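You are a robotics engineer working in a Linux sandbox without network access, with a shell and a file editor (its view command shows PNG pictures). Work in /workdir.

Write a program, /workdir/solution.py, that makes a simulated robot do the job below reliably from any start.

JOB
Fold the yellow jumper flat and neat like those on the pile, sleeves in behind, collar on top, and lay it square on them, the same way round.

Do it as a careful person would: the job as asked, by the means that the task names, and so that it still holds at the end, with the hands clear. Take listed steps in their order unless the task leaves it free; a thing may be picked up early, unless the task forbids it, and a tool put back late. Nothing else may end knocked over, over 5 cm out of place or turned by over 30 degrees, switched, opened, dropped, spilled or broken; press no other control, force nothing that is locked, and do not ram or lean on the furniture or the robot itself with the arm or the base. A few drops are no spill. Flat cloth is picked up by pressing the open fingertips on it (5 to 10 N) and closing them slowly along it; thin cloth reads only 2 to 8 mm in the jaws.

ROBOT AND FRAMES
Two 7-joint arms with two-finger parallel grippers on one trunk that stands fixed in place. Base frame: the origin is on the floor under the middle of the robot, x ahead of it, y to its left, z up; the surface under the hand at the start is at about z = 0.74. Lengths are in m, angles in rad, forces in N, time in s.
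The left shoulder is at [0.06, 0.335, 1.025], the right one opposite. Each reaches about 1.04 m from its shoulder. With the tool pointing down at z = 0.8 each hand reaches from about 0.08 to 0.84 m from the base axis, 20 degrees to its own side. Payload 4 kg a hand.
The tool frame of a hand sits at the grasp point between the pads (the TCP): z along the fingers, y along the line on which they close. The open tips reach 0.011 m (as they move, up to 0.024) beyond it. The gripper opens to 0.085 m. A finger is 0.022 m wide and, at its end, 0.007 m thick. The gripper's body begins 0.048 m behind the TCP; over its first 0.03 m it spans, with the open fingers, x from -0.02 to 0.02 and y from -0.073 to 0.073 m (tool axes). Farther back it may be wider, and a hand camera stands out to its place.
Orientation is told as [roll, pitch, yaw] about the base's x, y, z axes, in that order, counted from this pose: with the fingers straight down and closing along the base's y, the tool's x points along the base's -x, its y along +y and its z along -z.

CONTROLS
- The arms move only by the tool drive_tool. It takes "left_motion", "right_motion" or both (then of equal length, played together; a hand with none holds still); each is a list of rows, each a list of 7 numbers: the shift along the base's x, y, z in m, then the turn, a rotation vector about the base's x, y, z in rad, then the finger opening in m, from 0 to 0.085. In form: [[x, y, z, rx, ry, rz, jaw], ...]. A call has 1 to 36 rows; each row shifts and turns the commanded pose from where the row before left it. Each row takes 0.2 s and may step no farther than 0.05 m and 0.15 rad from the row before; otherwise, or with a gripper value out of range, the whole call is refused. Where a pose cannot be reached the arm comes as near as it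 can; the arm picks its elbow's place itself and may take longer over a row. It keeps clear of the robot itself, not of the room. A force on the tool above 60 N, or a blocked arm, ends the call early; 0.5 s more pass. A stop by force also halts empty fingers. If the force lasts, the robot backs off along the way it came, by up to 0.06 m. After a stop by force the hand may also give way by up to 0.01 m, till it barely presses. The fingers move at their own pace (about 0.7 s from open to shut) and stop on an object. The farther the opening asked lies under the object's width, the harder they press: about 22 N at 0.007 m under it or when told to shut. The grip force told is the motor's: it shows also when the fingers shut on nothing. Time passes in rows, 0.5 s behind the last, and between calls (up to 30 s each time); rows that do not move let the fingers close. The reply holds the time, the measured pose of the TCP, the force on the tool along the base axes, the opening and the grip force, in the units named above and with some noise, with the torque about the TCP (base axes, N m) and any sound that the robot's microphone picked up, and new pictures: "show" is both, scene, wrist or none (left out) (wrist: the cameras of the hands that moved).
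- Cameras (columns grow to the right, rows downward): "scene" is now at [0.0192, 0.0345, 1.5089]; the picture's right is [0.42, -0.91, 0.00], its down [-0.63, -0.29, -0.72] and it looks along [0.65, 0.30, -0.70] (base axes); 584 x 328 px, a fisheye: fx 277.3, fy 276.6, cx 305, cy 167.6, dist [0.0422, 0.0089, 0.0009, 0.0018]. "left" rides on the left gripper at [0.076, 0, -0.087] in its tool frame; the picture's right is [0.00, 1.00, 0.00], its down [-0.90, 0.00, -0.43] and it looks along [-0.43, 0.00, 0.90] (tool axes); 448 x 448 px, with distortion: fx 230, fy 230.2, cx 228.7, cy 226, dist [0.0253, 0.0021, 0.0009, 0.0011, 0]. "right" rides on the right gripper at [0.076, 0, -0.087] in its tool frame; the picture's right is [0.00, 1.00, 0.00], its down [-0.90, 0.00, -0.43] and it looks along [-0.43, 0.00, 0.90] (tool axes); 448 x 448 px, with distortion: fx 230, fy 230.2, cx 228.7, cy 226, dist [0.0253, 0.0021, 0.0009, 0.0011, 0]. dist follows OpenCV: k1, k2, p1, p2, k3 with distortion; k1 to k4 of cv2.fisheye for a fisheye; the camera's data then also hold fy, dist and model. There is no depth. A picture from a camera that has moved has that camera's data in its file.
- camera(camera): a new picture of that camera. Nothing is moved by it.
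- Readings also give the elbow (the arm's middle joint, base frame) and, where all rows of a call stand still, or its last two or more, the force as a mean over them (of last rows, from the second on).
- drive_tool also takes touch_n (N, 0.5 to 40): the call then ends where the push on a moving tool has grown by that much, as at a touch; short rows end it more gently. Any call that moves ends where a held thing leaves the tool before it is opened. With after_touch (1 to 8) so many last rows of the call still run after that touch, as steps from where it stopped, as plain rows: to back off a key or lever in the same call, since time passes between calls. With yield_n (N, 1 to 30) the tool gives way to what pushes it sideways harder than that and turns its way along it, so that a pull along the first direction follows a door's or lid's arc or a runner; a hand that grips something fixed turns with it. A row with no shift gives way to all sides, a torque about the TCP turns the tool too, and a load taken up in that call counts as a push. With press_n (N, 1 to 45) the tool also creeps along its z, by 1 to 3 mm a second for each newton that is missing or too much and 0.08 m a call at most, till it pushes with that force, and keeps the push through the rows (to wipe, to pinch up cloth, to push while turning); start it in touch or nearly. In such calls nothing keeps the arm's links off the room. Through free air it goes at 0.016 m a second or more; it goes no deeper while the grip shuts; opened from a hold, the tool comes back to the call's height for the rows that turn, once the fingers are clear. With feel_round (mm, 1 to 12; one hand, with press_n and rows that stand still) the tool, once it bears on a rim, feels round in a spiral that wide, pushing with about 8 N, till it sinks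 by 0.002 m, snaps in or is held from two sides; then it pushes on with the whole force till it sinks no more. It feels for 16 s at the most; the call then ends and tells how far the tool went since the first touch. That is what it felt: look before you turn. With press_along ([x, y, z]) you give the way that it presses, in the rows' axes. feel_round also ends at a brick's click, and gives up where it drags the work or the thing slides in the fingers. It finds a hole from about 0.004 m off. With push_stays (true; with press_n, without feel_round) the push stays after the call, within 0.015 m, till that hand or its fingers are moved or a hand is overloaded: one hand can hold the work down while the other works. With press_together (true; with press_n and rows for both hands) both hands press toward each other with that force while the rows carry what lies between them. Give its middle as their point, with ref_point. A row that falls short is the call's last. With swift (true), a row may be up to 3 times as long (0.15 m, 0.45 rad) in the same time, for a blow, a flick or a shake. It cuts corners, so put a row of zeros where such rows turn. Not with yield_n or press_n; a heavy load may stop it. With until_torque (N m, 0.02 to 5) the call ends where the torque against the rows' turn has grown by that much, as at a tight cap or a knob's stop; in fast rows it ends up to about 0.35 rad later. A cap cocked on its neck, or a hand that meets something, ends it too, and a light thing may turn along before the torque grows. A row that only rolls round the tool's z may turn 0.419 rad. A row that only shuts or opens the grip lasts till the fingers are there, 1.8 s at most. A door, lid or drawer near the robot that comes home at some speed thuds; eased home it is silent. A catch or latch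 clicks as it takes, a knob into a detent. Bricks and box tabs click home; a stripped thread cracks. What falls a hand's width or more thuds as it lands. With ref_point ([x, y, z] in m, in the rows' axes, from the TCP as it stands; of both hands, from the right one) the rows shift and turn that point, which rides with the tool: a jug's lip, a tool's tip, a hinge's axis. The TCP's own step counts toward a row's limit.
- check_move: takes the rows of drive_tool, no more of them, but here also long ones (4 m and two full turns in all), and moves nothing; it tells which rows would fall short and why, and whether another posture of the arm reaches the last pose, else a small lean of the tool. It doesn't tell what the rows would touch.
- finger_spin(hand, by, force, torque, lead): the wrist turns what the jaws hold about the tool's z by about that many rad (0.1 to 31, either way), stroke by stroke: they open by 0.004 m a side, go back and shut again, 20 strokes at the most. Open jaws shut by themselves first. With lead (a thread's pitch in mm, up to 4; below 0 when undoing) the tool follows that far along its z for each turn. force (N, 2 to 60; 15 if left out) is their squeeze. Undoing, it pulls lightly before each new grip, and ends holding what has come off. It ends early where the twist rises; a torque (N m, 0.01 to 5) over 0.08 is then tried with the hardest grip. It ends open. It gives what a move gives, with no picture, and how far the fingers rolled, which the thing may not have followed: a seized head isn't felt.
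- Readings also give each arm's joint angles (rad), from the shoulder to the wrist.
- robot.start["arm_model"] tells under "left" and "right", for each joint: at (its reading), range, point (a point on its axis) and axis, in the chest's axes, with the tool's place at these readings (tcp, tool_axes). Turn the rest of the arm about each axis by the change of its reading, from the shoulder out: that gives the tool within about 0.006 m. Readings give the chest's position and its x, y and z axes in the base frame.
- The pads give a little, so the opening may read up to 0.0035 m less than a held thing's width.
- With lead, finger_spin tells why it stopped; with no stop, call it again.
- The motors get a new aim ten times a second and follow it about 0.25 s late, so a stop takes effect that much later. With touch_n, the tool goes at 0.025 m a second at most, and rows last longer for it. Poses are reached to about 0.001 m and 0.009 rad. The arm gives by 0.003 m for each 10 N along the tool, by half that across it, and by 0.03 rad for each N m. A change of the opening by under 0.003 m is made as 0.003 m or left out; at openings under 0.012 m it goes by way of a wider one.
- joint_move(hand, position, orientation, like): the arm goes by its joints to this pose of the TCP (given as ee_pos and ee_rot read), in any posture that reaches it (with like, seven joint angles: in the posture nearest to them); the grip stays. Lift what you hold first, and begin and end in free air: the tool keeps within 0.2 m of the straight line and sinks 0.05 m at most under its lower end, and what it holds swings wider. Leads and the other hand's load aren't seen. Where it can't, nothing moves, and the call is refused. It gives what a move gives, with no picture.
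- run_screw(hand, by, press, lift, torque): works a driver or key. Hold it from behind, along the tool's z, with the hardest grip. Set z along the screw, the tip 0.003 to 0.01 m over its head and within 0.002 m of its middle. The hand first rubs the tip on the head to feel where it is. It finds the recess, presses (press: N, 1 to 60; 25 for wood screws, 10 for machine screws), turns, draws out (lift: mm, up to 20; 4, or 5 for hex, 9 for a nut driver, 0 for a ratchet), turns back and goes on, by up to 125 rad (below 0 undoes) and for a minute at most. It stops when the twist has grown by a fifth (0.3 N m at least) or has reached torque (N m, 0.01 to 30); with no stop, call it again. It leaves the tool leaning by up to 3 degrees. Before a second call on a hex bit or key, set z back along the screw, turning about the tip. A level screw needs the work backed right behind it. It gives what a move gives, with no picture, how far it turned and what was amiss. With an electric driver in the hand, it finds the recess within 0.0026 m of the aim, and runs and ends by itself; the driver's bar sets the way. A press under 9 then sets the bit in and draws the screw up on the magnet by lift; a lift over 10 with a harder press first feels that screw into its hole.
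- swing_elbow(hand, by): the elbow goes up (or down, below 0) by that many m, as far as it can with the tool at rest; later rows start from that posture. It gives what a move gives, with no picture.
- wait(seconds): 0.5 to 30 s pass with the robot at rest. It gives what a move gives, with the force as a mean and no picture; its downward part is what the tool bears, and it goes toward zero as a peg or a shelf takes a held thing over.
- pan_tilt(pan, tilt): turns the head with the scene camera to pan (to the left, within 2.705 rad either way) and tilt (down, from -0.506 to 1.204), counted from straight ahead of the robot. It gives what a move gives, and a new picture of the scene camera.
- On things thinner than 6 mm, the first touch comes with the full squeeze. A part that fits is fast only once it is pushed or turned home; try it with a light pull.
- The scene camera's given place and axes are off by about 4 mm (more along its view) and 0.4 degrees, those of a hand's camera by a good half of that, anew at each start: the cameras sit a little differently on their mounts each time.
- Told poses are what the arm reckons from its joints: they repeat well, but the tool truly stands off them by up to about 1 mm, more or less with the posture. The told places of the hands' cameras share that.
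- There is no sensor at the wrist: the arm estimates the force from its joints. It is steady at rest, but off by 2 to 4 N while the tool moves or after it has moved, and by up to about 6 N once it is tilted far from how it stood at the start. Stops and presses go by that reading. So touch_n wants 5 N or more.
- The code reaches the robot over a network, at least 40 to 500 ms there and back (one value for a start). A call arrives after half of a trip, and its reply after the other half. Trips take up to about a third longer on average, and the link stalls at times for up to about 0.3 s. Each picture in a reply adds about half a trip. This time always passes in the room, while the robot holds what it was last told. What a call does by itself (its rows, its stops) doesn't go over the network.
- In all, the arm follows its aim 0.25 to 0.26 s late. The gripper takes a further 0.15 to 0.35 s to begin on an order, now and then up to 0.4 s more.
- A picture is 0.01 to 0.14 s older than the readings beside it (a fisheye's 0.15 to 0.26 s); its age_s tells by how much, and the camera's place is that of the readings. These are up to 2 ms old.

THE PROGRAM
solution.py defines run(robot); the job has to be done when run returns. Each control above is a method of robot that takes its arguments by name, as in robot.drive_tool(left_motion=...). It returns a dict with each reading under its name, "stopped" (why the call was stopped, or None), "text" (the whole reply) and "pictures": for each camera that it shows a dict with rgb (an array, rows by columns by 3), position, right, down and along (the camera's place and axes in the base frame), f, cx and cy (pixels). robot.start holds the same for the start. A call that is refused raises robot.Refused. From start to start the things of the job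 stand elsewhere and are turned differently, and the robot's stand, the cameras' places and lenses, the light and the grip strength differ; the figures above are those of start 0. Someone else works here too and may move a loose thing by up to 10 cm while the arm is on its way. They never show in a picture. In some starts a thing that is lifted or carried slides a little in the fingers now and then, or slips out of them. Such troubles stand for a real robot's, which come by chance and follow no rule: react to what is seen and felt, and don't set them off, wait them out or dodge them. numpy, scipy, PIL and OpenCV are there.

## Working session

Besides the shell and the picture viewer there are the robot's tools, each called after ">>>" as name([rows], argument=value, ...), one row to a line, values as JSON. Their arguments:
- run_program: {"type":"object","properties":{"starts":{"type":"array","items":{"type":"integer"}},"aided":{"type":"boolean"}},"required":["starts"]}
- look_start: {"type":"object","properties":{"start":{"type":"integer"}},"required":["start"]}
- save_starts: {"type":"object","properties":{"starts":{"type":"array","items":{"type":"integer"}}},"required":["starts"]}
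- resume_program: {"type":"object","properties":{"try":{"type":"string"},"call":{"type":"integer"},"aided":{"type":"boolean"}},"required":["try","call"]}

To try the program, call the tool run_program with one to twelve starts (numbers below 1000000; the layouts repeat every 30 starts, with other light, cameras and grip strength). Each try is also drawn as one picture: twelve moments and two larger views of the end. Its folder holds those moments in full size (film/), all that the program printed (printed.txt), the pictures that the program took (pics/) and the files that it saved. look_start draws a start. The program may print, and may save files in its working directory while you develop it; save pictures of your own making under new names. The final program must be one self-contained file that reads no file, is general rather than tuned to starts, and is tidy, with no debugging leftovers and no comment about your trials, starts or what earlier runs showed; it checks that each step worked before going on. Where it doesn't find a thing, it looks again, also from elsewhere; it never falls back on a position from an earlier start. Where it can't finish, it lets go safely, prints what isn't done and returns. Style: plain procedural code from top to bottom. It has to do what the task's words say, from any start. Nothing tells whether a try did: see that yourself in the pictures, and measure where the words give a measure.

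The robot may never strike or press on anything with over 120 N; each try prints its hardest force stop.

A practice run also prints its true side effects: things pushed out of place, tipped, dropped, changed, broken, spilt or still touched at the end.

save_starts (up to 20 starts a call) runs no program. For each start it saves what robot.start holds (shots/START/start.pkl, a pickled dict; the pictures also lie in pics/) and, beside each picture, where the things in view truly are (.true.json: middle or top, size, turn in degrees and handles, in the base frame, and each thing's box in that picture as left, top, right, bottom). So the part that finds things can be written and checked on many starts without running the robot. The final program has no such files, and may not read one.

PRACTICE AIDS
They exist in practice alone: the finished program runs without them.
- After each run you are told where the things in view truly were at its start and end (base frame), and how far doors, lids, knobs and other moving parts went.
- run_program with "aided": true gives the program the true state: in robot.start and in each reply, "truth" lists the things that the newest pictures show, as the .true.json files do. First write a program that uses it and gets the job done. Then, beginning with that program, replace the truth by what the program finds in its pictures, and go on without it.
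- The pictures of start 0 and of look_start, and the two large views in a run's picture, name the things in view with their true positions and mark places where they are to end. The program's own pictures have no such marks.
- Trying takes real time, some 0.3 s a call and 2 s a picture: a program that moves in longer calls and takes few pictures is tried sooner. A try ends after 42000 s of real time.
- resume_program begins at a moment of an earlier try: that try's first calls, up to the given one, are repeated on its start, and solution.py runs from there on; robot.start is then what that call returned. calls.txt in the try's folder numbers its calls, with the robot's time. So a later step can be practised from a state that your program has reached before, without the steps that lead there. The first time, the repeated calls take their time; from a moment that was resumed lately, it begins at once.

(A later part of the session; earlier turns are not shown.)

```bash
cd /workdir/dev; sed -n 1,480p src/3_steps.py
```

```text
# ---------------------------------------------------------------- handling cloth

def holds(hand):
    return job.reply[hand + "_finger_gap"] > 0.0008


def carry(ways, **options):
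    """Move hands that hold cloth, and check that they still do."""
    reply = move(ways, **options)
    if not all(holds(hand) for hand in ways):
        raise Setback("the cloth has slipped from the fingers")
    return reply


def twist_of(hand):
    """How far the wrist is turned from its plain posture."""
    return wrap(yaw_of(job.turn[hand]) - azimuth(hand, job.position[hand]))


def tips_over(point, z, turn):
    """Where the TCP stands, at height z, when the fingertips are over a point."""
    return at(point + turn.apply([0, 0, 0.021])[:2], z)


def tips_at(hand, point, height, yaw, tilt=UPRIGHT):
    """The waypoint at which the fingertips are at a height over a point, with room to open a little."""
    turn = attitude(hand, at(point - 0.024 * tilt, TABLE + height + 0.024), yaw, tilt)
    return tips_over(point, TABLE + height + finger_drop(turn, 0.024), turn), turn, None


def plan_grip(hand, point, line, opening, one_sided=True, dip=0.03, yaw=None, floor=0.0):
    """A pinch at a point, floor over the table, that closes along a line.

    The finger that starts farther along the line is tipped lower by the angle dip.
    In a one-sided pinch it sweeps the cloth up to the other one, which stays on the point.
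    """
    yaw = nearest_yaw(heading(line) + np.pi / 2, azimuth(hand, point) if yaw is None else yaw)
    turn = level_attitude(hand, at(point + one_sided * line * opening / 2, TABLE + floor + 0.05), yaw, -dip * line)
    closing = turn.apply([0, 1, 0])[:2]
    return SimpleNamespace(point=point, line=line, turn=turn, opening=opening, yaw=yaw, floor=floor, tilt=UPRIGHT,
                           sweep=one_sided * np.sign(closing @ line) * closing * opening / 2)


def effort(hand, grip):
    """How hard it is for a hand to make a grip well."""
    swing = abs(wrap(yaw_of(grip.turn) - grip.yaw))
    return np.linalg.norm(tilt_of(grip.turn)) + 1.5 * swing + 0.1 * distance(hand, grip.point)


def hover(grips):
    """Bring the opened hands over their grips.  Returns the readings there, with close pictures."""
    ways = {}
    for hand, grip in grips.items():
        above = tips_over(grip.point + grip.sweep, TABLE + grip.floor + 0.07, grip.turn)
        high = above + [0, 0, 0.07]
        halfway = (job.position[hand] + high) / 2
        twist = (twist_of(hand) + wrap(yaw_of(grip.turn) - azimuth(hand, above))) / 2
        ways[hand] = [(halfway, attitude(hand, halfway, azimuth(hand, halfway) + twist), grip.opening),
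                      (high, grip.turn, None), (above, None, None)]
    return move(ways, show="wrist")


def press_on(grips, force, idle):
    """Set the open fingertips on the cloth, and push with a force over the idle readings."""
    ways = {}
    for hand, grip in grips.items():
        z = TABLE + grip.floor + finger_drop(grip.turn, grip.opening) - force * GIVE + 0.001
        ways[hand] = [(tips_over(grip.point + grip.sweep, z + gap, grip.turn), grip.turn, None) for gap in (0.015, 0, 0)]
    move(ways)
    for _ in range(4):
        missing = {hand: force + idle[hand + "_force"][2] - job.reply[hand + "_force"][2] for hand in grips}
        if max(map(abs, missing.values())) < 2.2:
            break
        move({hand: [(job.position[hand] - [0, 0, GIVE * missing[hand]], None, None)] for hand in grips})


def close_on(grips):
    """Close pressed fingers slowly along the cloth, and take the push off."""
    ways = {}
    for hand, grip in grips.items():
        # The tips reach out as they close, and they begin a row later than the arm.
        shares = np.linspace(1, 0, 4)
        lifts = finger_reach(grip.opening * shares) - finger_reach(grip.opening)
        ways[hand] = [(job.position[hand] + at(grip.sweep * (shares[arm] - 1), lifts[arm]), None, grip.opening * shares[jaws])
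                      for jaws, arm in ((1, 0), (2, 1), (3, 2), (3, 3), (3, 3))]
    move(ways)
    move({hand: [(job.position[hand] + [0, 0, 0.008], None, None)] for hand in grips}, show=DEV.show)
    for hand in grips:
        if job.reply[hand + "_finger_force"] < 10 and job.reply[hand + "_finger_gap"] > 0.0045:
            move({hand: [(None, None, 0.003), (None, None, 0.0)]})
    log("GRIP", *["%s %.1f lean %.2f yaw off %.2f" % (h[0], 1000 * job.reply[h + "_finger_gap"], np.linalg.norm(tilt_of(g.turn)), wrap(yaw_of(g.turn) - g.yaw)) for h, g in grips.items()])  #DEV


def pinch(grips, cloth=None):
    """Pinch up cloth by the planned grips; with its map, their points are put right from close by."""
    idle = hover(grips)
    for hand, grip in grips.items() if cloth else ():
        grip.point = grip.point + shift_seen(idle["pictures"][hand], cloth, grip.point)
        span = grip.point + grip.sweep + np.outer([-1, 0, 1], grip.turn.apply([0, 0.03 + grip.opening / 2, 0])[:2])
        if np.abs(local(job.pile, span)).max(0).min() < FOLDED_HALF:
            raise Setback("the pile is in the way")
    for force in (PRESS, PRESS + 1, PRESS + 2):
        press_on(grips, force, idle)
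        close_on(grips)
        grips = {hand: grip for hand, grip in grips.items() if not holds(hand)}
        if not grips:
            return
        move({hand: [(job.position[hand] + [0, 0, 0.02], None, None)] + [(None, None, grip.opening)] * 3
              for hand, grip in grips.items()})
        for grip in grips.values():
            grip.point = grip.point - 0.004 * grip.line
            grip.turn = tool_turn(yaw_of(grip.turn), tilt_of(grip.turn) - 0.06 * grip.line)
    raise Setback("a pinch took no cloth")


def let_go(hands, opening=0.04, onward=None):
    """Open the fingers and take the hands up; moving onward first tips a standing pleat over."""
    ways = {}
    for hand in hands:
        point, height, turn = job.position[hand][:2], job.position[hand][2] - TABLE, job.turn[hand]
        ahead = onward[hand] if onward else np.zeros(2)
        ways[hand] = [(None, None, opening), (None, None, None), (None, None, None)]
        ways[hand] += [pose(hand, point + far * ahead, height + up, yaw_of(turn), tilt_of(turn))
                       for far, up in ((0.016, 0.004), (0.028, 0.014), (0.028, 0.05), (0.02, max(0.15 - height, 0.07)))]
    move(ways)


def turn_over(grips, travels, floor=0.0, roll=0.5):
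    """Turn pinched edges over by their travels, like a page, and let them go floor over the table.

    The hands roll forward on the way, so that the edges fall the right way.
    """
    ways = {hand: [] for hand in grips}
    for hand, grip in grips.items():
        travel, yaw = travels[hand], yaw_of(grip.turn)
        for angle in (0.6, 1.2, 1.8, 2.4, np.pi):
            share = (1 - np.cos(angle)) / 2
            height = 0.005 + floor * share + DEV.V.get("arc", 0.4) * np.linalg.norm(travel) * np.sin(angle)
            point = grip.point + share * travel
            tilts = grip.tilt - np.outer(np.linspace(roll * share, 0, 12), unit(travel))
            tilt = tilts[np.argmin(shortfall(hand, at(point, TABLE + height + 0.024) - 0.024 * np.c_[tilts, np.zeros(12)], tilts))]
            ways[hand].append(tips_at(hand, point, height, yaw + min(2 * share, 1) * wrap(grip.yaw - yaw), tilt))
    if np.linalg.norm(travel) > 0.2: carry({h: w[:3] for h, w in ways.items()}, show="scene"); ways = {h: w[3:] for h, w in ways.items()}  #DEV
    carry(ways)
    let_go(list(grips), 0.023, {hand: unit(travel) for hand, travel in travels.items()})


def fold_edge(cloth, point, goal, opening, dip, floor):
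    """Turn an edge over from a point to a goal, with the hand that does it more easily."""
    grips = {hand: plan_grip(hand, point, unit(point - goal), opening, dip=dip) for hand in HANDS}
    hand = min(HANDS, key=lambda h: effort(h, grips[h]) + 0.3 * strain(h, goal))
    pinch({hand: grips[hand]}, cloth)
    turn_over({hand: grips[hand]}, {hand: goal - point}, floor)


def slide(frame, goal, floor=0.0):
    """Press open fingertips on the middle of folded cloth, and slide it from its frame to another."""
    turn, middle = angle_between(frame[1], goal[1]), (frame[0] + goal[0]) / 2
    hand = min(HANDS, key=lambda h: max(distance(h, frame[0]), distance(h, goal[0])))
    yaw = azimuth(hand, middle) - turn / 2
    grip = plan_grip(hand, frame[0], left_of(toward(yaw)), 0.08, False, 0.0, yaw, floor + 0.008)
    press_on({hand: grip}, DEV.V.get("push", 5.0), hover({hand: grip}))
    z, way = job.position[hand][2] - finger_drop(grip.turn, grip.opening), []
    for share in np.linspace(0.2, 1, 5):
        point = frame[0] + share * (goal[0] - frame[0])
        held = level_attitude(hand, at(point, z + 0.04), yaw_of(grip.turn) + share * turn)
        way.append((tips_over(point, z + finger_drop(held, grip.opening), held), held, None))
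    move({hand: way}, step=0.015, show=DEV.show)
    move({hand: [(job.position[hand] + [0, 0, up], None, None) for up in (0.02, 0.06)]})
    job.middle = goal[0]


def put_down():
    """Lower onto free table whatever is still held, and let go."""
    holding = [hand for hand in HANDS if job.opening[hand] == 0 and holds(hand)]
    high = [hand for hand in holding if job.position[hand][2] > TABLE + 0.09]
    high = sorted(high, key=lambda hand: -job.position[hand][2])[:1]
    for hand in HANDS:
        if hand not in high and job.opening[hand] < WIDE_OPEN:
            let_go([hand], 0.03)
            move({hand: [parking(hand)]})
    for hand in high:
        free = GRID[job.room > min(0.2, job.room.max() - 0.02)]
        here = job.position[hand][:2]
        point = free[np.argmin(np.linalg.norm(free - here, axis=1) + sum(strain(h, free) for h in HANDS) / 4
                               + strain(hand, free))]
        yaw = azimuth(hand, point)
        move({hand: [pose(hand, here, 0.5, azimuth(hand, here)), pose(hand, point, 0.6, yaw), pose(hand, point, 0.08, yaw)]})
        let_go([hand], WIDE_OPEN)
        job.middle = point


def recover(setback):
    """Tell what went wrong, and get the hands free."""
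    print(setback)
    log("SETBACK", setback)  #DEV
    for _ in range(3):
        try:
            return put_down()
        except Setback as hindrance:
            print(hindrance)
            log("SETBACK again", hindrance)  #DEV


# ---------------------------------------------------------------- opening the jumper

def pinch_end(cloth, hand, end, side):
    """Pinch across a narrow end, and note how the hand is turned to it."""
    tip, axis = end
    most = 0.9 * (distance(hand, tip) < 0.68)
    yaw = azimuth(hand, tip) + np.clip(wrap(heading(side * axis) - azimuth(hand, tip)), -most, most)
    pinch({hand: plan_grip(hand, spot(end, 0, -0.02), left_of(axis), 0.056, False, 0.0, yaw)}, cloth)
    job.end_yaw[hand] = yaw_of(job.turn[hand]) - heading(axis)


def take_lowest_end(holder, side):
    """Let the jumper hang from one hand, trail its lowest end on the table and take that with the other.

    Returns whether it hung as long as it does from cuff to cuff.
    """
    taker = OTHER[holder]
    trail = place_for_trail(taker)
    start, over = job.position[holder][:2], spot(trail, 0, 0.02)
    yaw = azimuth(holder, over)
    carry({holder: [pose(holder, start, max(job.position[holder][2] - TABLE, 0.15), yaw_of(job.turn[holder])),
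                    pose(holder, (start + over) / 2, 0.32, yaw), pose(holder, over, 0.45, yaw)]})
    for length in (0.72, 0.5):
        ahead = [spot(trail, 0, v) for v in (0.02, 0.02, 0.02, 0.04, 0.2, 0.34)]
        heights = length + np.array([-0.17, -0.06, 0.05, -0.01, -0.13, -0.26])
        way = [pose(holder, point, height, azimuth(holder, point)) for point, height in zip(ahead, heights)]
        carry({holder: way[:3]}, step=0.03)
        carry({holder: way[3:]})
        cloth, job.middle = find_cloth([scene_picture(trail[0])]), spot(trail, 0, 0.2)
        u, v = local(trail, cloth.points) if cloth else np.ones((2, 1))
        v = v + (abs(u) > 0.15)
        log("trail", length, v.min())  #DEV
        if v.min() < 0.2:
            pinch_end(cloth, taker, end_of(cloth, cloth.points[np.argmin(v)]), side)
            return length > 0.7 and v.min() < 0.08
    raise Setback("the trailing end does not show")


def lay_by_cuffs(side):
    """Stretch the jumper between its cuffs and lay it down doubled, its top half underneath."""
    place = place_for_folding(side)
    log("cuffs", place)  #DEV
    path = [(0.24, 0.0, 0.58), (0.32, -0.08, 0.42), (0.32, -0.08, 0.335), (0.32, 0.14, 0.14), (0.32, 0.25, 0.06)]
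    ways = {}
    for hand in HANDS:
        sign, here = side * SIGN[hand], job.position[hand]
        cuff = spot(place, sign * CUFF[0], CUFF[1])
        along_sleeve = heading(cuff - spot(place, sign * ARMHOLE[0], ARMHOLE[1]))
        twist = np.clip(wrap(along_sleeve + job.end_yaw[hand] - azimuth(hand, cuff)), -2.0, 2.0)
        ways[hand] = [pose(hand, here[:2], height, yaw_of(job.turn[hand])) for height in (max(here[2] - TABLE, 0.2), 0.6)]
        for (u, v, height), turn in zip(path, [(twist_of(hand) + twist) / 2] + [twist] * 4):
            point = spot(place, sign * u, v)
            ways[hand].append(pose(hand, point, height, azimuth(hand, point) + turn))
        ways[hand] += [tips_at(hand, cuff, height, azimuth(hand, cuff) + twist) for height in (0.02, 0.004)]
    carry({hand: way[:4] for hand, way in ways.items()}, show=DEV.scene)
    carry({hand: way[4:] for hand, way in ways.items()})
    let_go(HANDS, 0.04)
    job.middle = spot(place, 0, 0.12)


def open_by_cuffs(cloth, hand, end):
    """Take one end, pass from lowest end to lowest end until both cuffs are held, and lay them out."""
    side = 1 if job.pile[1] @ unit(job.pile[0]) > 0 else -1
    pinch_end(cloth, hand, end, side)
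    for _ in range(4):
        if take_lowest_end(hand, side):
            return lay_by_cuffs(side)
        move({hand: [pose(hand, job.position[hand][:2], 0.12, yaw_of(job.turn[hand]))]})
        move({hand: [(None, None, WIDE_OPEN), (None, None, None), (None, None, None), parking(hand)]})
        hand = OTHER[hand]
    raise Setback("the cuffs were not found")


def open_out(cloth, hem, length):
    """Turn the lower half of the doubled jumper over by the hem's corners, as far as both hands reach."""
    sides, grips, travels = sides_of(hem), {}, {}
    for far in np.linspace(2 * length, length + 0.06, 30):
        if all(distance(hand, spot(hem, side * 0.111, -far)) < DEV.V.get("reach", 0.96) for hand, side in sides.items()):
            break
    log("open short", 2 * length - far)  #DEV
    for hand, side in sides.items():
        point = spot(hem, side * 0.106, -0.026)
        grips[hand], travels[hand] = plan_grip(hand, point, hem[1], 0.038), spot(hem, side * 0.111, -far) - point
        grips[hand].tilt = -0.04 * side * left_of(hem[1])
    pinch(grips, cloth)
    turn_over(grips, travels, roll=0.3)


def draw_out(hem, length):
    """Stroke the hem away from the collar until no pleat is left across the body."""
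    slide((spot(hem, 0, -0.05), hem[1]), (spot(hem, 0, LENGTH - length - 0.035), hem[1]))


def lay_out():
    """Bring the jumper to lie flat and face down with its sleeves out.  Returns what is known of it."""
    laid, opened, strokes = False, False, 0
    for _ in range(DEV.V.get("rounds", 6)):
        try:
            cloth = look()
            hem = find_hem(cloth)
            if hem is not None:
                body, length, straight = find_body(cloth, hem)
                log("body", body, length, straight, "white", cloth.white.sum() * CELL ** 2)  #DEV
                doubled = length < 0.26
                sleeves = all(find_cuff(cloth, (spot(hem, 0, -0.06), -hem[1]) if doubled else body, s) for s in (1, -1))
                if sleeves and cloth.white.sum() * CELL ** 2 < 0.002:
                    if straight and length > (0.335 if strokes == 2 else 0.352):
                        return SimpleNamespace(cloth=cloth, body=body, length=length)
                    if doubled and not opened:
                        open_out(cloth, hem, length)
                        opened = True
                        continue
                    if straight and not doubled and strokes < 2:
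                        draw_out(hem, length)
                        strokes += 1
                        continue
            end = find_tip(cloth)
            hand = "left" if end[0][1] > cloth.points[:, 1].mean() else "right"
            if DEV.V.pop("swap", 0): hand = OTHER[hand]  #DEV
            if laid and cloth.white.sum() * CELL ** 2 > 0.004:
                # It has come down the wrong way round, so the hands change cuffs.
                ends = [end, end_of(cloth, cloth.points[np.argmax(np.linalg.norm(cloth.points - end[0], axis=1))])]
                hand, end = min(zip((OTHER[hand], hand), ends), key=lambda pair: distance(pair[0], pair[1][0]))
            if distance(hand, end[0]) > 0.92:
                hand = OTHER[hand]
            laid, opened, strokes = False, False, 0
            open_by_cuffs(cloth, hand, end)
            laid = True
        except Setback as setback:
            recover(setback)
    raise Setback("the jumper does not lie flat")


# ---------------------------------------------------------------- folding

def work_on(jumper, step, *arguments, last=False):
    """Do a step on the flat jumper, again if it goes wrong, and map the jumper after all but the last."""
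    for _ in range(3):
        outline = local(jumper.body, GRID[rim_of(jumper.cloth)])
        try:
            step(jumper, *arguments)
            done = True
        except Setback as setback:
            recover(setback)
            done = False
        if done and last:
            return
        jumper.cloth = look(0.42)
        body, fit = follow_body(jumper.body, outline, jumper.cloth, 0.016)
        if fit < 0.55:
            body, fit = follow_body(jumper.body, outline, jumper.cloth, 0.11)
        if fit < 0.4:
            raise Setback("the jumper has lost its shape")
        jumper.body = body
        if done:
            return
    raise Setback("a fold did not work")


def half_widths(jumper, side, levels):
    outward = side * left_of(jumper.body[1])
    return np.array([edge_along(jumper.cloth, spot(jumper.body, 0, v), outward) for v in levels])


def fold_line(v):
    """Where a side is folded at v; the fold bulges out beyond that between the grips."""
    return np.interp(v, [ARMHOLE[1], LENGTH], [FOLDED_HALF - 0.006, FOLDED_HALF - 0.01])


def fold_flap(jumper, side, v):
    """Fold a side in by its edge at v."""
    outward, edge = side * left_of(jumper.body[1]), half_widths(jumper, side, [v])[0]
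    u = min(edge, CHEST_HALF) - (0.022 if edge < CHEST_HALF + 0.02 else 0.028)
    point = spot(jumper.body, side * u, v)
    fold_edge(jumper.cloth, point, point - 2 * max(u - fold_line(v), 0.005) * outward, 0.036, 0.03, 0.001)


def trim_side(jumper, side, first, allowed):
    """Fold a side in, from v = first down, where it is wider than allowed.  Returns whether it was."""
    levels = np.arange(first, jumper.length - 0.02, 0.01)
    widths = half_widths(jumper, side, levels)
    log("side", side, 1000 * widths[::2])  #DEV
    if widths.max() > allowed:
        widest = np.average(levels, weights=np.maximum(widths - widths.max() + 0.012, 0))
        work_on(jumper, fold_flap, side, min(widest, jumper.length - 0.035))
    return widths.max() > allowed


def flip_sleeve(jumper, side):
    """Turn a sleeve over at its root, and lay it taut down and across the back."""
    cuff = find_cuff(jumper.cloth, jumper.body, side)
    if cuff is None:
        raise Setback("a cuff does not show")
    point, axis = spot(cuff, 0, -0.03), cuff[1]
    root = (spot(jumper.body, side * (2 * fold_line(0) - SHOULDER_POINT[0]), SHOULDER_POINT[1]), jumper.body[1])
    radius, across, down = 0.7 * SLEEVE, 0.068, 0.965 * SLEEVE
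    path = [(radius * np.cos(angle), 0.61 * SLEEVE, 0.9 * radius * np.sin(angle)) for angle in (0.6, 1.2, 1.8, 2.35)]
    path += [(-1.5 * across, down - 0.04, 0.06), (-across, down, 0.007)]
    goal = spot(root, -side * across, down)
    ahead = unit(goal - root[0])
    swing = angle_between(-axis, ahead)
    grips = {hand: plan_grip(hand, point, axis, 0.044, yaw=azimuth(hand, goal) - swing / 2) for hand in HANDS}
    hand = min(HANDS, key=lambda h: effort(h, grips[h]) + strain(h, goal))
    log("sleeve", side, np.array(local(jumper.body, point)), hand, swing)  #DEV
    pinch({hand: grips[hand]}, jumper.cloth)
    yaw = yaw_of(job.turn[hand])
    carry({hand: [tips_at(hand, point, 0.05, yaw, tilt_of(job.turn[hand]))]
           + [tips_at(hand, spot(root, side * u, v), height, yaw + share * swing, -0.4 * share ** 2 * ahead)
              for (u, v, height), share in zip(path, (0.1, 0.25, 0.4, 0.6, 0.85, 1))]})
    let_go([hand], 0.024, {hand: ahead})


def middle_of(jumper):
    return spot(jumper.body, 0, LENGTH / 2), jumper.body[1]


def slide_body(jumper, goal):
    slide(middle_of(jumper), goal)
    jumper.body = (spot(goal, 0, -LENGTH / 2), goal[1])


def make_room(jumper):
    """Slide the flat jumper away from whatever lies too near for the fingers."""
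    middle, flanks = middle_of(jumper), body_footprint(-LENGTH / 2)
    goal = better_place(middle, np.transpose(local(middle, jumper.cloth.points[::400])),
                        lambda frames: 20 * np.maximum(0.005 - room_for(frames, flanks), 0))
    if DEV.V.get("room"): goal = (spot(middle, DEV.V["room"], 0), middle[1])  #DEV
    if goal is not None:
        work_on(jumper, slide_body, goal)


def fold_sides(jumper):
    """Fold both sides and the sleeves onto the back, to the width of the pile."""
    for side in (1, -1):
        work_on(jumper, fold_flap, side, ARMHOLE[1])
        if trim_side(jumper, side, 0.23, FOLDED_HALF + 0.006):
            trim_side(jumper, side, 0.23, FOLDED_HALF + 0.014)
    for side in (1, -1):
        work_on(jumper, flip_sleeve, side)
    for side in (1, -1):
        trim_side(jumper, side, 0.06, FOLDED_HALF + 0.02)


def fold_in_half(jumper):
    """Bring the collar over onto the hem."""
    cloth, middle, axis = jumper.cloth, middle_of(jumper), jumper.body[1]
    top, hem = (np.median([edge_along(cloth, spot(middle, u, 0), s * axis) for u in (-0.04, 0, 0.04)]) for s in (-1, 1))
    if abs(top + hem - LENGTH) > 0.03 or np.percentile(abs(local(middle, cloth.points)[0]), 99) > FOLDED_HALF + 0.025:
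        raise Setback("the sides are not folded neatly")
    left, right = (half_widths(jumper, side, np.linspace(0.25, 0.34, 5)).mean() for side in (1, -1))
    depth = DEV.V.get("depth", 0.027)
    log("top", top, "hem", hem, left, right)  #DEV
    job.middle = spot(middle, 0, hem / 2)
    if DEV.V.get("half", 2) == 1:
        v = depth - edge_along(cloth, middle[0], -axis)
        return fold_edge(cloth, spot(middle, 0, v), spot(middle, (left - right) / 2, hem - top - v + 0.01), depth + 0.011, 0.13, 0.006)
    grips, travels, inward = {}, {}, {}
    for hand, side in sides_of(middle).items():
        v = 0.027 - np.mean([edge_along(cloth, spot(middle, s * 0.058, 0), -axis) for s in (1, -1)])
        grips[hand] = plan_grip(hand, spot(middle, side * 0.058, v), -axis, 0.038, dip=0.13)
        travels[hand] = spot(middle, (left - right) / 2 + side * 0.062, hem - top - v + 0.01) - grips[hand].point
        inward[hand] = -side * left_of(axis)
    # The hands keep apart by leaning outward; the more so if both cameras stand between them.
    facing = {hand: toward(grips[hand].yaw) @ inward[hand] > 0 for hand in HANDS}
    for hand in HANDS:
        grips[hand].tilt = (0.36 if all(facing.values()) else 0.25) * inward[hand]
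    first = max(HANDS, key=lambda hand: facing[hand] + distance(hand, grips[hand].point))
    pinch({first: grips[first]}, cloth)
    carry({first: [tips_at(first, grips[first].point, 0.012, yaw_of(job.turn[first]), 2 * grips[first].tilt)]})
    pinch({OTHER[first]: grips[OTHER[first]]}, cloth)
    carry({hand: [tips_at(hand, grip.point, 0.012, yaw_of(grip.turn), grip.tilt)] for hand, grip in grips.items()}, show=DEV.scene)
    turn_over(grips, travels, 0.006)


def folding_trouble(frames):
    """How hard it is for both hands to bring the shoulders of the narrow body over onto its hem."""
```

```bash
cd /workdir/dev; sed -n 480,660p src/3_steps.py; cat src/4_var.py; cat build.py; cat t15.py; cat mock.py | head -150
```

```text
    """How hard it is for both hands to bring the shoulders of the narrow body over onto its hem."""
    cost = 0.2 * (1 - frames[1] @ job.pile[1])
    for v, least, most in ((-0.15, 0.36, 0.74), (0.16, 0.4, 0.72)):
        points = {hand: spot(frames, side * 0.06, v) for hand, side in sides_of(job.pile).items()}
        for hand, point in points.items():
            cost += 5 * (np.maximum(distance(hand, point) - most, 0) + np.maximum(least - distance(hand, point), 0))
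        cost += 5 * np.maximum(0.09 - arm_gap(points["left"], points["right"]), 0)
    hands = footprint([(0.08, -LENGTH / 2 - HAND_ROOM), (0.11, -LENGTH / 2), (0.11, LENGTH / 2), (0.08, LENGTH / 2 + 0.03)])
    return cost + 20 * np.maximum(-room_for(frames, hands), 0)


def fold_to_packet(jumper):
    """Bring the narrow body to where both hands reach it, and fold it in half."""
    for _ in range(2 * (DEV.V.get("half", 2) == 2)):
        goal = better_place(middle_of(jumper), footprint([(FOLDED_HALF, -LENGTH / 2), (FOLDED_HALF, LENGTH / 2)]),
                            folding_trouble, 0.1 * np.arange(-9, 10))
        if goal is None:
            break
        work_on(jumper, slide_body, goal)
    work_on(jumper, fold_in_half, last=True)


# ---------------------------------------------------------------- onto the pile

def lifting_trouble(frames, half):
    """How hard it is for both hands to take a packet, half as long, by the sides of its collar end."""
    v, points, cost = half - 0.045, {}, 0.2 * (1 - frames[1] @ job.pile[1])
    for hand, side in sides_of(job.pile).items():
        points[hand] = spot(frames, side * 0.065, v)
        places = np.column_stack([points[hand], np.full(len(points[hand]), TRAVEL)])
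        cost += 8 * shortfall(hand, places, -LIFT_DIP * side * left_of(frames[1]))
        cost += 5 * np.maximum(0.32 - distance(hand, points[hand]), 0)
        cost += 20 * np.maximum(-room_for(frames, [(side * (FOLDED_HALF + HAND_ROOM), v + d) for d in (-0.03, 0.02)]), 0)
    return cost + 5 * np.maximum(0.09 - arm_gap(points["left"], points["right"]), 0)


def lift_packet(cloth, packet, dip):
    """Take the packet by both sides of its collar end, and check that the hem comes up too."""
    frame, axis, half = packet.frame, packet.frame[1], packet.length / 2
    sides, grips = sides_of(job.pile), {}
    for hand, side in sides.items():
        start, outward = spot(frame, 0, half - 0.045), side * left_of(axis)
        point = start + (edge_along(cloth, start, outward) - 0.019) * outward
        grips[hand] = plan_grip(hand, point, outward, 0.042, False, dip)
        grips[hand].tilt = -dip * outward
    pinch(grips, cloth)
    lifted = carry({hand: [tips_at(hand, grip.point - 0.04 * axis, 0.06, yaw_of(grip.turn), grip.tilt + 0.15 * axis)]
                    for hand, grip in grips.items()}, show="wrist")
    for hand, grip in grips.items():
        u, v = np.mgrid[-0.03:0:8j, 0.028:0.04:4j]
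        corner = grip.point + spot((np.zeros(2), axis), sides[hand] * u, v)
        left = (sort_colours(colours(lifted["pictures"][hand], corner, TABLE + 0.003)) == CLOTH).mean()
        log("hem left", hand, left)  #DEV
        if left > 0.5:
            move({h: [tips_at(h, g.point, 0.008, yaw_of(g.turn), g.tilt)] for h, g in grips.items()})
            raise Setback("the hem has stayed on the table")
    return grips


def lay_on_pile(packet, grips):
    """Carry the hanging packet over, set its fold on the pile's edge and lay it down toward the collar."""
    turn = angle_between(packet.frame[1], job.pile[1])
    places = {hand: local(packet.frame, grip.point) for hand, grip in grips.items()}
    # The less the hands are pitched, the farther the packet hangs out behind them.
    for back, pitch in ((0.075, 0.7), (0.06, 0.5), (0.045, 0.2), (0.03, 0.0), (0.015, 0.0)):
        if max(distance(hand, spot(job.pile, u, -back)) for hand, (u, v) in places.items()) < 1.02:
            break
    ways = {}
    for hand, grip in grips.items():
        u, v = places[hand]
        hanging, yaw = PILE_HEIGHT + v + packet.length / 2 - 0.025 * (0.7 - pitch), yaw_of(grip.turn)
        u -= 0.001 * np.sign(u)
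        ways[hand] = [tips_at(hand, spot(packet.frame, u, v - 0.08), hanging + 0.04, yaw, grip.tilt + pitch * packet.frame[1])]
        u += DEV.V.get("off", 0)  #DEV
        for along, height, lean in ((-back - 0.005, hanging + 0.04, pitch), (-back, hanging, pitch),
                                    (max(v - 0.045, -back), PILE_HEIGHT + 0.07, 0.65 * pitch), (v + 0.002, PILE_HEIGHT + 0.006, 0)):
            ways[hand].append(tips_at(hand, spot(job.pile, u, along), height, yaw + turn,
                                      turned(grip.tilt, turn) + lean * job.pile[1]))
    log("lay", back, pitch, turn)  #DEV
    carry({hand: way[:2] for hand, way in ways.items()}, show=DEV.scene)
    carry({hand: way[2:] for hand, way in ways.items()}, show=DEV.show)
    let_go(HANDS, 0.035)


def take_to_pile(axis):
    """Bring the packet to where both hands reach it, and lay it on the pile.  Returns how it was measured."""
    slides = misses = 0
    while misses < 3:
        cloth = look(0.3, TABLE + 0.012)
        packet = measure_packet(cloth, axis)
        if DEV.V.pop("again", 0): raise Setback("forced")  #DEV
        if DEV.V.get("pat"): pat(packet, DEV.V.pop("pat")); continue  #DEV
        half = packet.length / 2
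        goal = better_place(packet.frame, [(u * FOLDED_HALF, v * half) for u in (-1, 0, 1) for v in (-1, 0, 1)],
                            lambda frames: lifting_trouble(frames, half), 0.1 * np.arange(-9, 10))
        if goal is not None and slides < 3:
            slide(packet.frame, goal)
            axis, slides = goal[1], slides + 1
            continue
        measure_pile(job.pile[0])
        try:
            grips = lift_packet(cloth, packet, LIFT_DIP + 0.06 * misses)
        except Setback as setback:
            recover(setback)
            axis, misses = packet.frame[1], misses + 1
            continue
        lay_on_pile(packet, grips)
        return packet
    raise Setback("the packet could not be lifted")


def square_up(packet):
    """Check how the packet lies on the pile, and slide it square if it is a little off."""
    for slides_left in (2, 1, 0):
        park()
        band, knit = find_band(picture_from_above(job.pile[0], 0.38), PILE_TOP + 0.015, job.pile[0])
        if band is None:
            raise Setback("the jumper does not lie neatly on the pile")
        axis = turned(band[1] * np.sign(band[1] @ job.pile[1]), -packet.slant)
        frame = (band[0] - spot((np.zeros(2), axis), *packet.band), axis)
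        offset, turn = np.abs(local(job.pile, frame[0])).max(), abs(angle_between(axis, job.pile[1]))
        overhang = np.percentile(np.abs(local(job.pile, knit)).max(0), 99.5) - FOLDED_HALF
        log("final", np.array(local(job.pile, frame[0])), angle_between(job.pile[1], axis), "overhang", overhang, np.percentile(local(job.pile, knit), [0.2, 99.8], axis=1).T.ravel())  #DEV
        if offset < 0.011 and turn < 0.12 or offset > 0.07 or not slides_left:
            break
        park()
        slide(frame, job.pile, PILE_HEIGHT)
    if offset > 0.022 or turn > 0.22 or overhang > 0.025:
        raise Setback("the jumper does not lie square on the pile")


def clear_pile():
    """Take the jumper back to the table if it lies on the pile."""
    park()
    if find_cloth([scene_picture(job.pile[0])]) is None:
        hand = min(HANDS, key=lambda h: distance(h, job.pile[0]))
        across = left_of(toward(azimuth(hand, job.pile[0])))
        pinch({hand: plan_grip(hand, job.pile[0], across, 0.04, False, 0.0, floor=PILE_HEIGHT + 0.008)})
        carry({hand: [pose(hand, job.pile[0], 0.3, yaw_of(job.turn[hand]))]}, step=0.02)
        put_down()


def run(robot):
    job.robot, job.position, job.turn, job.end_yaw = robot, {}, {}, {}
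    job.opening = {hand: WIDE_OPEN for hand in HANDS}
    take_readings(robot.start)
    job.middle = (job.position["left"][:2] + job.position["right"][:2]) / 2
    DEV.show, DEV.scene = "wrist", "scene"  #DEV
    try:
        survey()
    except Setback as setback:
        print("Not done:", setback)
        return
    DEV.V = variant(); log(DEV.V)  #DEV
    folded = False
    for attempt in range(DEV.V.get("tries", 1)):
        try:
            if folded:
                clear_pile()
            jumper = lay_out()
            if attempt or DEV.V.get("flat"): break  #DEV
            make_room(jumper)
            fold_sides(jumper)
            fold_to_packet(jumper)
            folded = True
            square_up(take_to_pile(jumper.body[1]))
            if DEV.V.get("off"): raise Setback("forced")  #DEV
            print("The jumper lies folded on the pile.")
            break
        except Setback as setback:
            recover(setback)
    else:
        print("Not done: the jumper does not lie folded on the pile.")
    park()
    side_views()  #DEV
    print("real", round(time.time() - DEV.t0))  #DEV


VARIANTS = {0: dict(half=2), 3: dict(half=1), 9: dict(half=2), 15: dict(half=1, depth=0.045), 20: dict(half=2, pat=15), 26: dict(half=1, room=0.05), 14: dict(half=2), 5: dict(half=1, depth=0.045), 2: dict(half=2, again=1, tries=2), 24: dict(half=1, arc=0.46, pat=15), 7: dict(half=2, off=0.025), 10: dict(half=1, reach=0.8, depth=0.06)}  #DEV
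import sys,glob,re
src=''.join(open(f).read() for f in sorted(glob.glob('/workdir/dev/src/[1-9]_*.py')))
if len(sys.argv)>1 and sys.argv[1]=='final':
    src=''.join(l for l in src.splitlines(True) if not l.rstrip().endswith('#DEV'))
else:
    src=src.replace('job = SimpleNamespace()\n','job = SimpleNamespace()\n'+open('/workdir/dev/src/0_dev.py').read(),1)
open(sys.argv[2] if len(sys.argv)>2 else '/workdir/solution.py','w').write(src)
from t11 import *
seen=set()
for d in sorted(glob.glob('/workdir/runs/01[1234]_*'))[::-1]:
    lay=int(d.split('start')[1])%30
    if lay in seen or not glob.glob(d+'/*look_[lr]*.png'): continue
    seen.add(lay); setup(d); f,s,_=looks(d)[0]; cloth=find_cloth([load(f),load(s)])
    end=find_tip(cloth); hand = "left" if end[0][1] > cloth.points[:, 1].mean() else "right"
    if distance(hand, end[0]) > 0.92: hand='!'+hand
    G={}; sol.pinch=lambda g,c=None:G.update(g); job.turn={h:tool_turn(0) for h in HANDS}; job.end_yaw={}
    side = 1 if job.pile[1] @ unit(job.pile[0]) > 0 else -1
    sol.pinch_end(cloth,hand.strip('!'),end,side); g=G[hand.strip('!')]
    span=g.point+np.outer([-1,-.5,0,.5,1],g.turn.apply([0,.06,0])[:2])
    print(lay,hand,'dist %.3f lean %.2f'%(distance(hand.strip('!'),end[0]),np.linalg.norm(tilt_of(g.turn))),'clear',np.abs(local(job.pile,span)).max(0)-FOLDED_HALF, 'off %.2f'%(wrap(2*(yaw_of(g.turn)-heading(end[1])))/2))
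# kinematic mock with a drawn scene: finds plain bugs and unreachable rows
import sys,os,pickle,glob,json,traceback; sys.path.insert(0,'/workdir/dev'); os.makedirs('/tmp/mock',exist_ok=True); os.chdir('/tmp/mock')
import sol; from sol import *
sol.keep=lambda *a:None; sol.draw=lambda *a:None
class R:
    class Refused(Exception): pass
    def __init__(s,i):
        s.start=pickle.load(open(f'/workdir/shots/{i}/start.pkl','rb'))
        t=json.load(open(glob.glob(f'/workdir/shots/{i}/pics/*scene.true.json')[0])); t=t['things'] if isinstance(t,dict) else t
        h=[x for x in t if x['name']=='yellow jumper'][0]; p=max([x for x in t if 'folded' in x['name']],key=lambda x:x['centre'][2])
        s.pile=(np.array(p['centre'][:2]),toward(np.radians(p['yaw']+90))); find_table([s.start['pictures']['scene']]); P=GRID[job.table]; s.lo,s.hi=P.min(0),P.max(0)
        if s.hi[1]-s.lo[1]<1.1: s.hi[1]=s.lo[1]+1.2
        s.p={k:np.array(s.start[k+'_ee_pos']) for k in HANDS}; s.q={k:Rotation.from_euler('xyz',s.start[k+'_ee_rot']) for k in HANDS}; s.g={k:.085 for k in HANDS}
        s.scene=dict(s.start['pictures']['scene']); s.t=0; s.worst={}; s.near={}; s.awake=0; s.band=None
        f=(np.array(h['centre'][:2]),s.pile[1]); s.shape(f,[(.09,.09),(-.07,.09),(-.07,.08),(-.15,.08),(-.15,.03),(-.07,.03),(-.07,-.09),(.09,-.09)])
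    def shape(s,f,pts): s.poly=np.array([spot(f,*q) for q in pts])
    def sym(s,f,pts): s.shape(f,pts+[(-u,v) for u,v in pts[::-1]])
    def render(s,pic):
        H,W=pic['rgb'].shape[:2]; x,y=np.meshgrid((np.arange(W)-pic['cx'])/pic['f'],(np.arange(H)-pic['cy'])/pic['fy']); r=np.hypot(x,y)+1e-9
        if pic['model']=='fisheye':
            t=r/(1+.042*r*r); t=r/(1+.042*t*t+.009*t**4); d=np.stack([x/r*np.sin(t),y/r*np.sin(t),np.cos(t)],-1)
        else: k=1+pic['dist'][0]*r*r*.95; d=np.stack([x/k,y/k,x*0+1],-1)
        d=d@np.array([pic['right'],pic['down'],pic['along']]); hit=lambda z:pic['position'][:2]+d[...,:2]*((z-pic['position'][2])/np.minimum(d[...,2],-1e-3))[...,None]
        im=np.full((H,W,3),40,np.uint8); P=hit(TABLE); im[((P>s.lo)&(P<s.hi)).all(-1)]=(85,130,105)
        m=np.zeros(GRID.shape[:2],np.uint8); cv2.fillPoly(m,[((s.poly-CORNER)/CELL)[:,::-1].round().astype(np.int32)],1); im[lookup(m,hit(TABLE+.004))>0]=(175,130,50)
        if s.band:
            u,v=local(s.band,hit(.752)); im[(abs(u)<.08)&((abs(abs(v+.015)-.026)<.003)|(abs(v+.015)/.019+abs(u%.031-.0155)/.014<1))]=(225,210,180)
        for z in (.745,.76,.775,.791):
            u,v=local(s.pile,hit(z)); im[np.maximum(abs(u),abs(v))<.084]=(175,130,50)
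        im[(abs(u)<.084)&((abs(abs(v+.015)-.026)<.003)|(abs(v+.015)/.019+abs(u%.031-.0155)/.014<1))]=(225,210,180)
        for k in HANDS:
            if s.g[k]==0 and s.p[k][2]>1.4:
                a=project(pic,np.array([s.p[k]-[0,0,.3],s.p[k]-[0,0,.7]])).astype(int); cv2.line(im,tuple(a[0].tolist()),tuple(a[1].tolist()),(175,130,50),12)
        return dict(pic,rgb=im)
    def pic(s,c):
        if c=='scene': return s.render(s.scene)
        T=s.q[c].as_matrix()@np.diag([-1,1,-1.]); return s.render(dict(s.start['pictures'][c],position=s.p[c]+T@[.076,0,-.087],right=T@[0,1,0],down=T@unit([-.9,0,-.43]),along=T@unit([-.43,0,.9])))
    def reply(s,cams=()):
        r=dict(stopped=None,text='',time_s=s.t,pictures={c:s.pic(c) for c in cams})
        for k in HANDS: r.update({k+'_ee_pos':s.p[k].tolist(),k+'_ee_rot':s.q[k].as_euler('xyz').tolist(),k+'_force':[0,0,8*(s.p[k][2]<.775)],k+'_finger_gap':max(s.g[k],.003),k+'_finger_force':20,k+'_joint angles':[0,.5,0,1.3,0,1.3,0]})
        return r
    def balls(s,k):
        T=s.q[k].as_matrix()@np.diag([-1,1,-1.]); w=.042+s.g[k]*.36
        B=np.array([[0,0,.012,.012],[0,w-.02,-.06,.024],[0,.02-w,-.06,.024],[0,0,-.1,.045],[.076,.028,-.097,.02],[.076,-.028,-.097,.02]]+[[0,0,-z,.047] for z in (.16,.22,.28,.31)])
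        P=s.p[k]+B[:,:3]@T.T; w=P[-1]-SHOULDER[k]; d=np.linalg.norm(w); el=np.arcsin(w[2]/d)-np.arccos(np.clip((d*d+.314**2-.42**2)/(2*d*.314),-1,1))
        f=np.r_[unit(w[:2])*np.cos(el),np.sin(el)]; return np.r_[P,P[-1]-np.outer([.08,.16,.24,.31],f)],np.r_[B[:,3],[.05]*4],d
    def drive_tool(s,show='none',**kw):
        M={k:kw[k+'_motion'] for k in HANDS if k+'_motion' in kw}; n=len(next(iter(M.values()))); assert 1<=n<=36; c=caller(3)
        if 0 in s.g.values(): s.awake+=n*.2+.8
        for i in range(n):
            for k in M:
                r=np.array(M[k][i]); assert np.linalg.norm(r[:3])<=(.15 if kw.get('swift') else .05) and np.linalg.norm(r[3:6])<=(.45 if kw.get('swift') else .15) and 0<=r[6]<=.085,r
                s.p[k]=s.p[k]+r[:3]; s.q[k]=Rotation.from_rotvec(r[3:6])*s.q[k]; s.g[k]=r[6]
            A,B=s.balls('left'),s.balls('right'); gap=(np.linalg.norm(A[0][:,None]-B[0],axis=-1)-A[1][:,None]-B[1]).min()
            if gap<.012: s.near[c+' arms']=min(s.near.get(c+' arms',1),round(gap,3))
            for k,(P,rad,d) in zip(HANDS,(A,B)):
                if d>.728: s.worst[c]=max(s.worst.get(c,0),round(d,3))
                u,v=local(s.pile,P[:,:2]); g=(np.hypot(np.hypot(np.maximum(abs(u)-.1,0),np.maximum(abs(v)-.1,0)),np.maximum(P[:,2]-.791,0))-rad)[c.startswith(('lay_on_pile','clear_pile')):].min()
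                if g<.005: s.near[c+' pile']=min(s.near.get(c+' pile',1),round(g,3))
                g=(P[1:,2]-rad[1:]).min()-TABLE
                if g<.005: s.near[c+' table']=min(s.near.get(c+' table',1),round(g,3))
        s.t+=n*.2+.5; return s.reply({'none':[],'wrist':list(M),'scene':['scene']}[show] if show=='wrist' and 'close_on' not in c else [])
    def joint_move(s,hand,position,orientation,like): s.p[hand]=np.array(position); s.q[hand]=Rotation.from_euler('xyz',orientation); return s.reply()
    def pan_tilt(s,pan,tilt):
        a=np.r_[toward(pan)*np.cos(tilt),-np.sin(tilt)]; r=np.r_[-left_of(toward(pan)),0]; s.scene.update(along=a,right=r,down=np.cross(a,r)); return s.reply()
    def camera(s,camera): return dict(pictures={camera:s.pic(camera)})
def caller(k):
    f=sys._getframe(k-1)
    while f.f_code.co_name in('move','carry','<dictcomp>','<listcomp>'): f=f.f_back
    n=f.f_code.co_name
    while f.f_code.co_name in('pinch','turn_over','let_go','pinch_end','close_on','_co','new','press_on','hover'): f=f.f_back
    return n if n==f.f_code.co_name else f.f_code.co_name+'.'+n
def after(name,fn):
    if not hasattr(sol,name): return
    old=getattr(sol,name)
    def new(*a,**k): r=old(*a,**k); fn(r,*a); return r
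    setattr(sol,name,new)
L={}
exec(open('/workdir/dev/hooks.py').read())
for i in map(int,sys.argv[1:]):
    open('log.txt','w'); rb=R(i)
    try: sol.run(rb)
    except Exception: traceback.print_exc()
    print(i,'t',round(rb.t),'held',round(rb.awake),'far',{k:float(v) for k,v in rb.worst.items()},'near',{k:float(v) for k,v in rb.near.items()})
```

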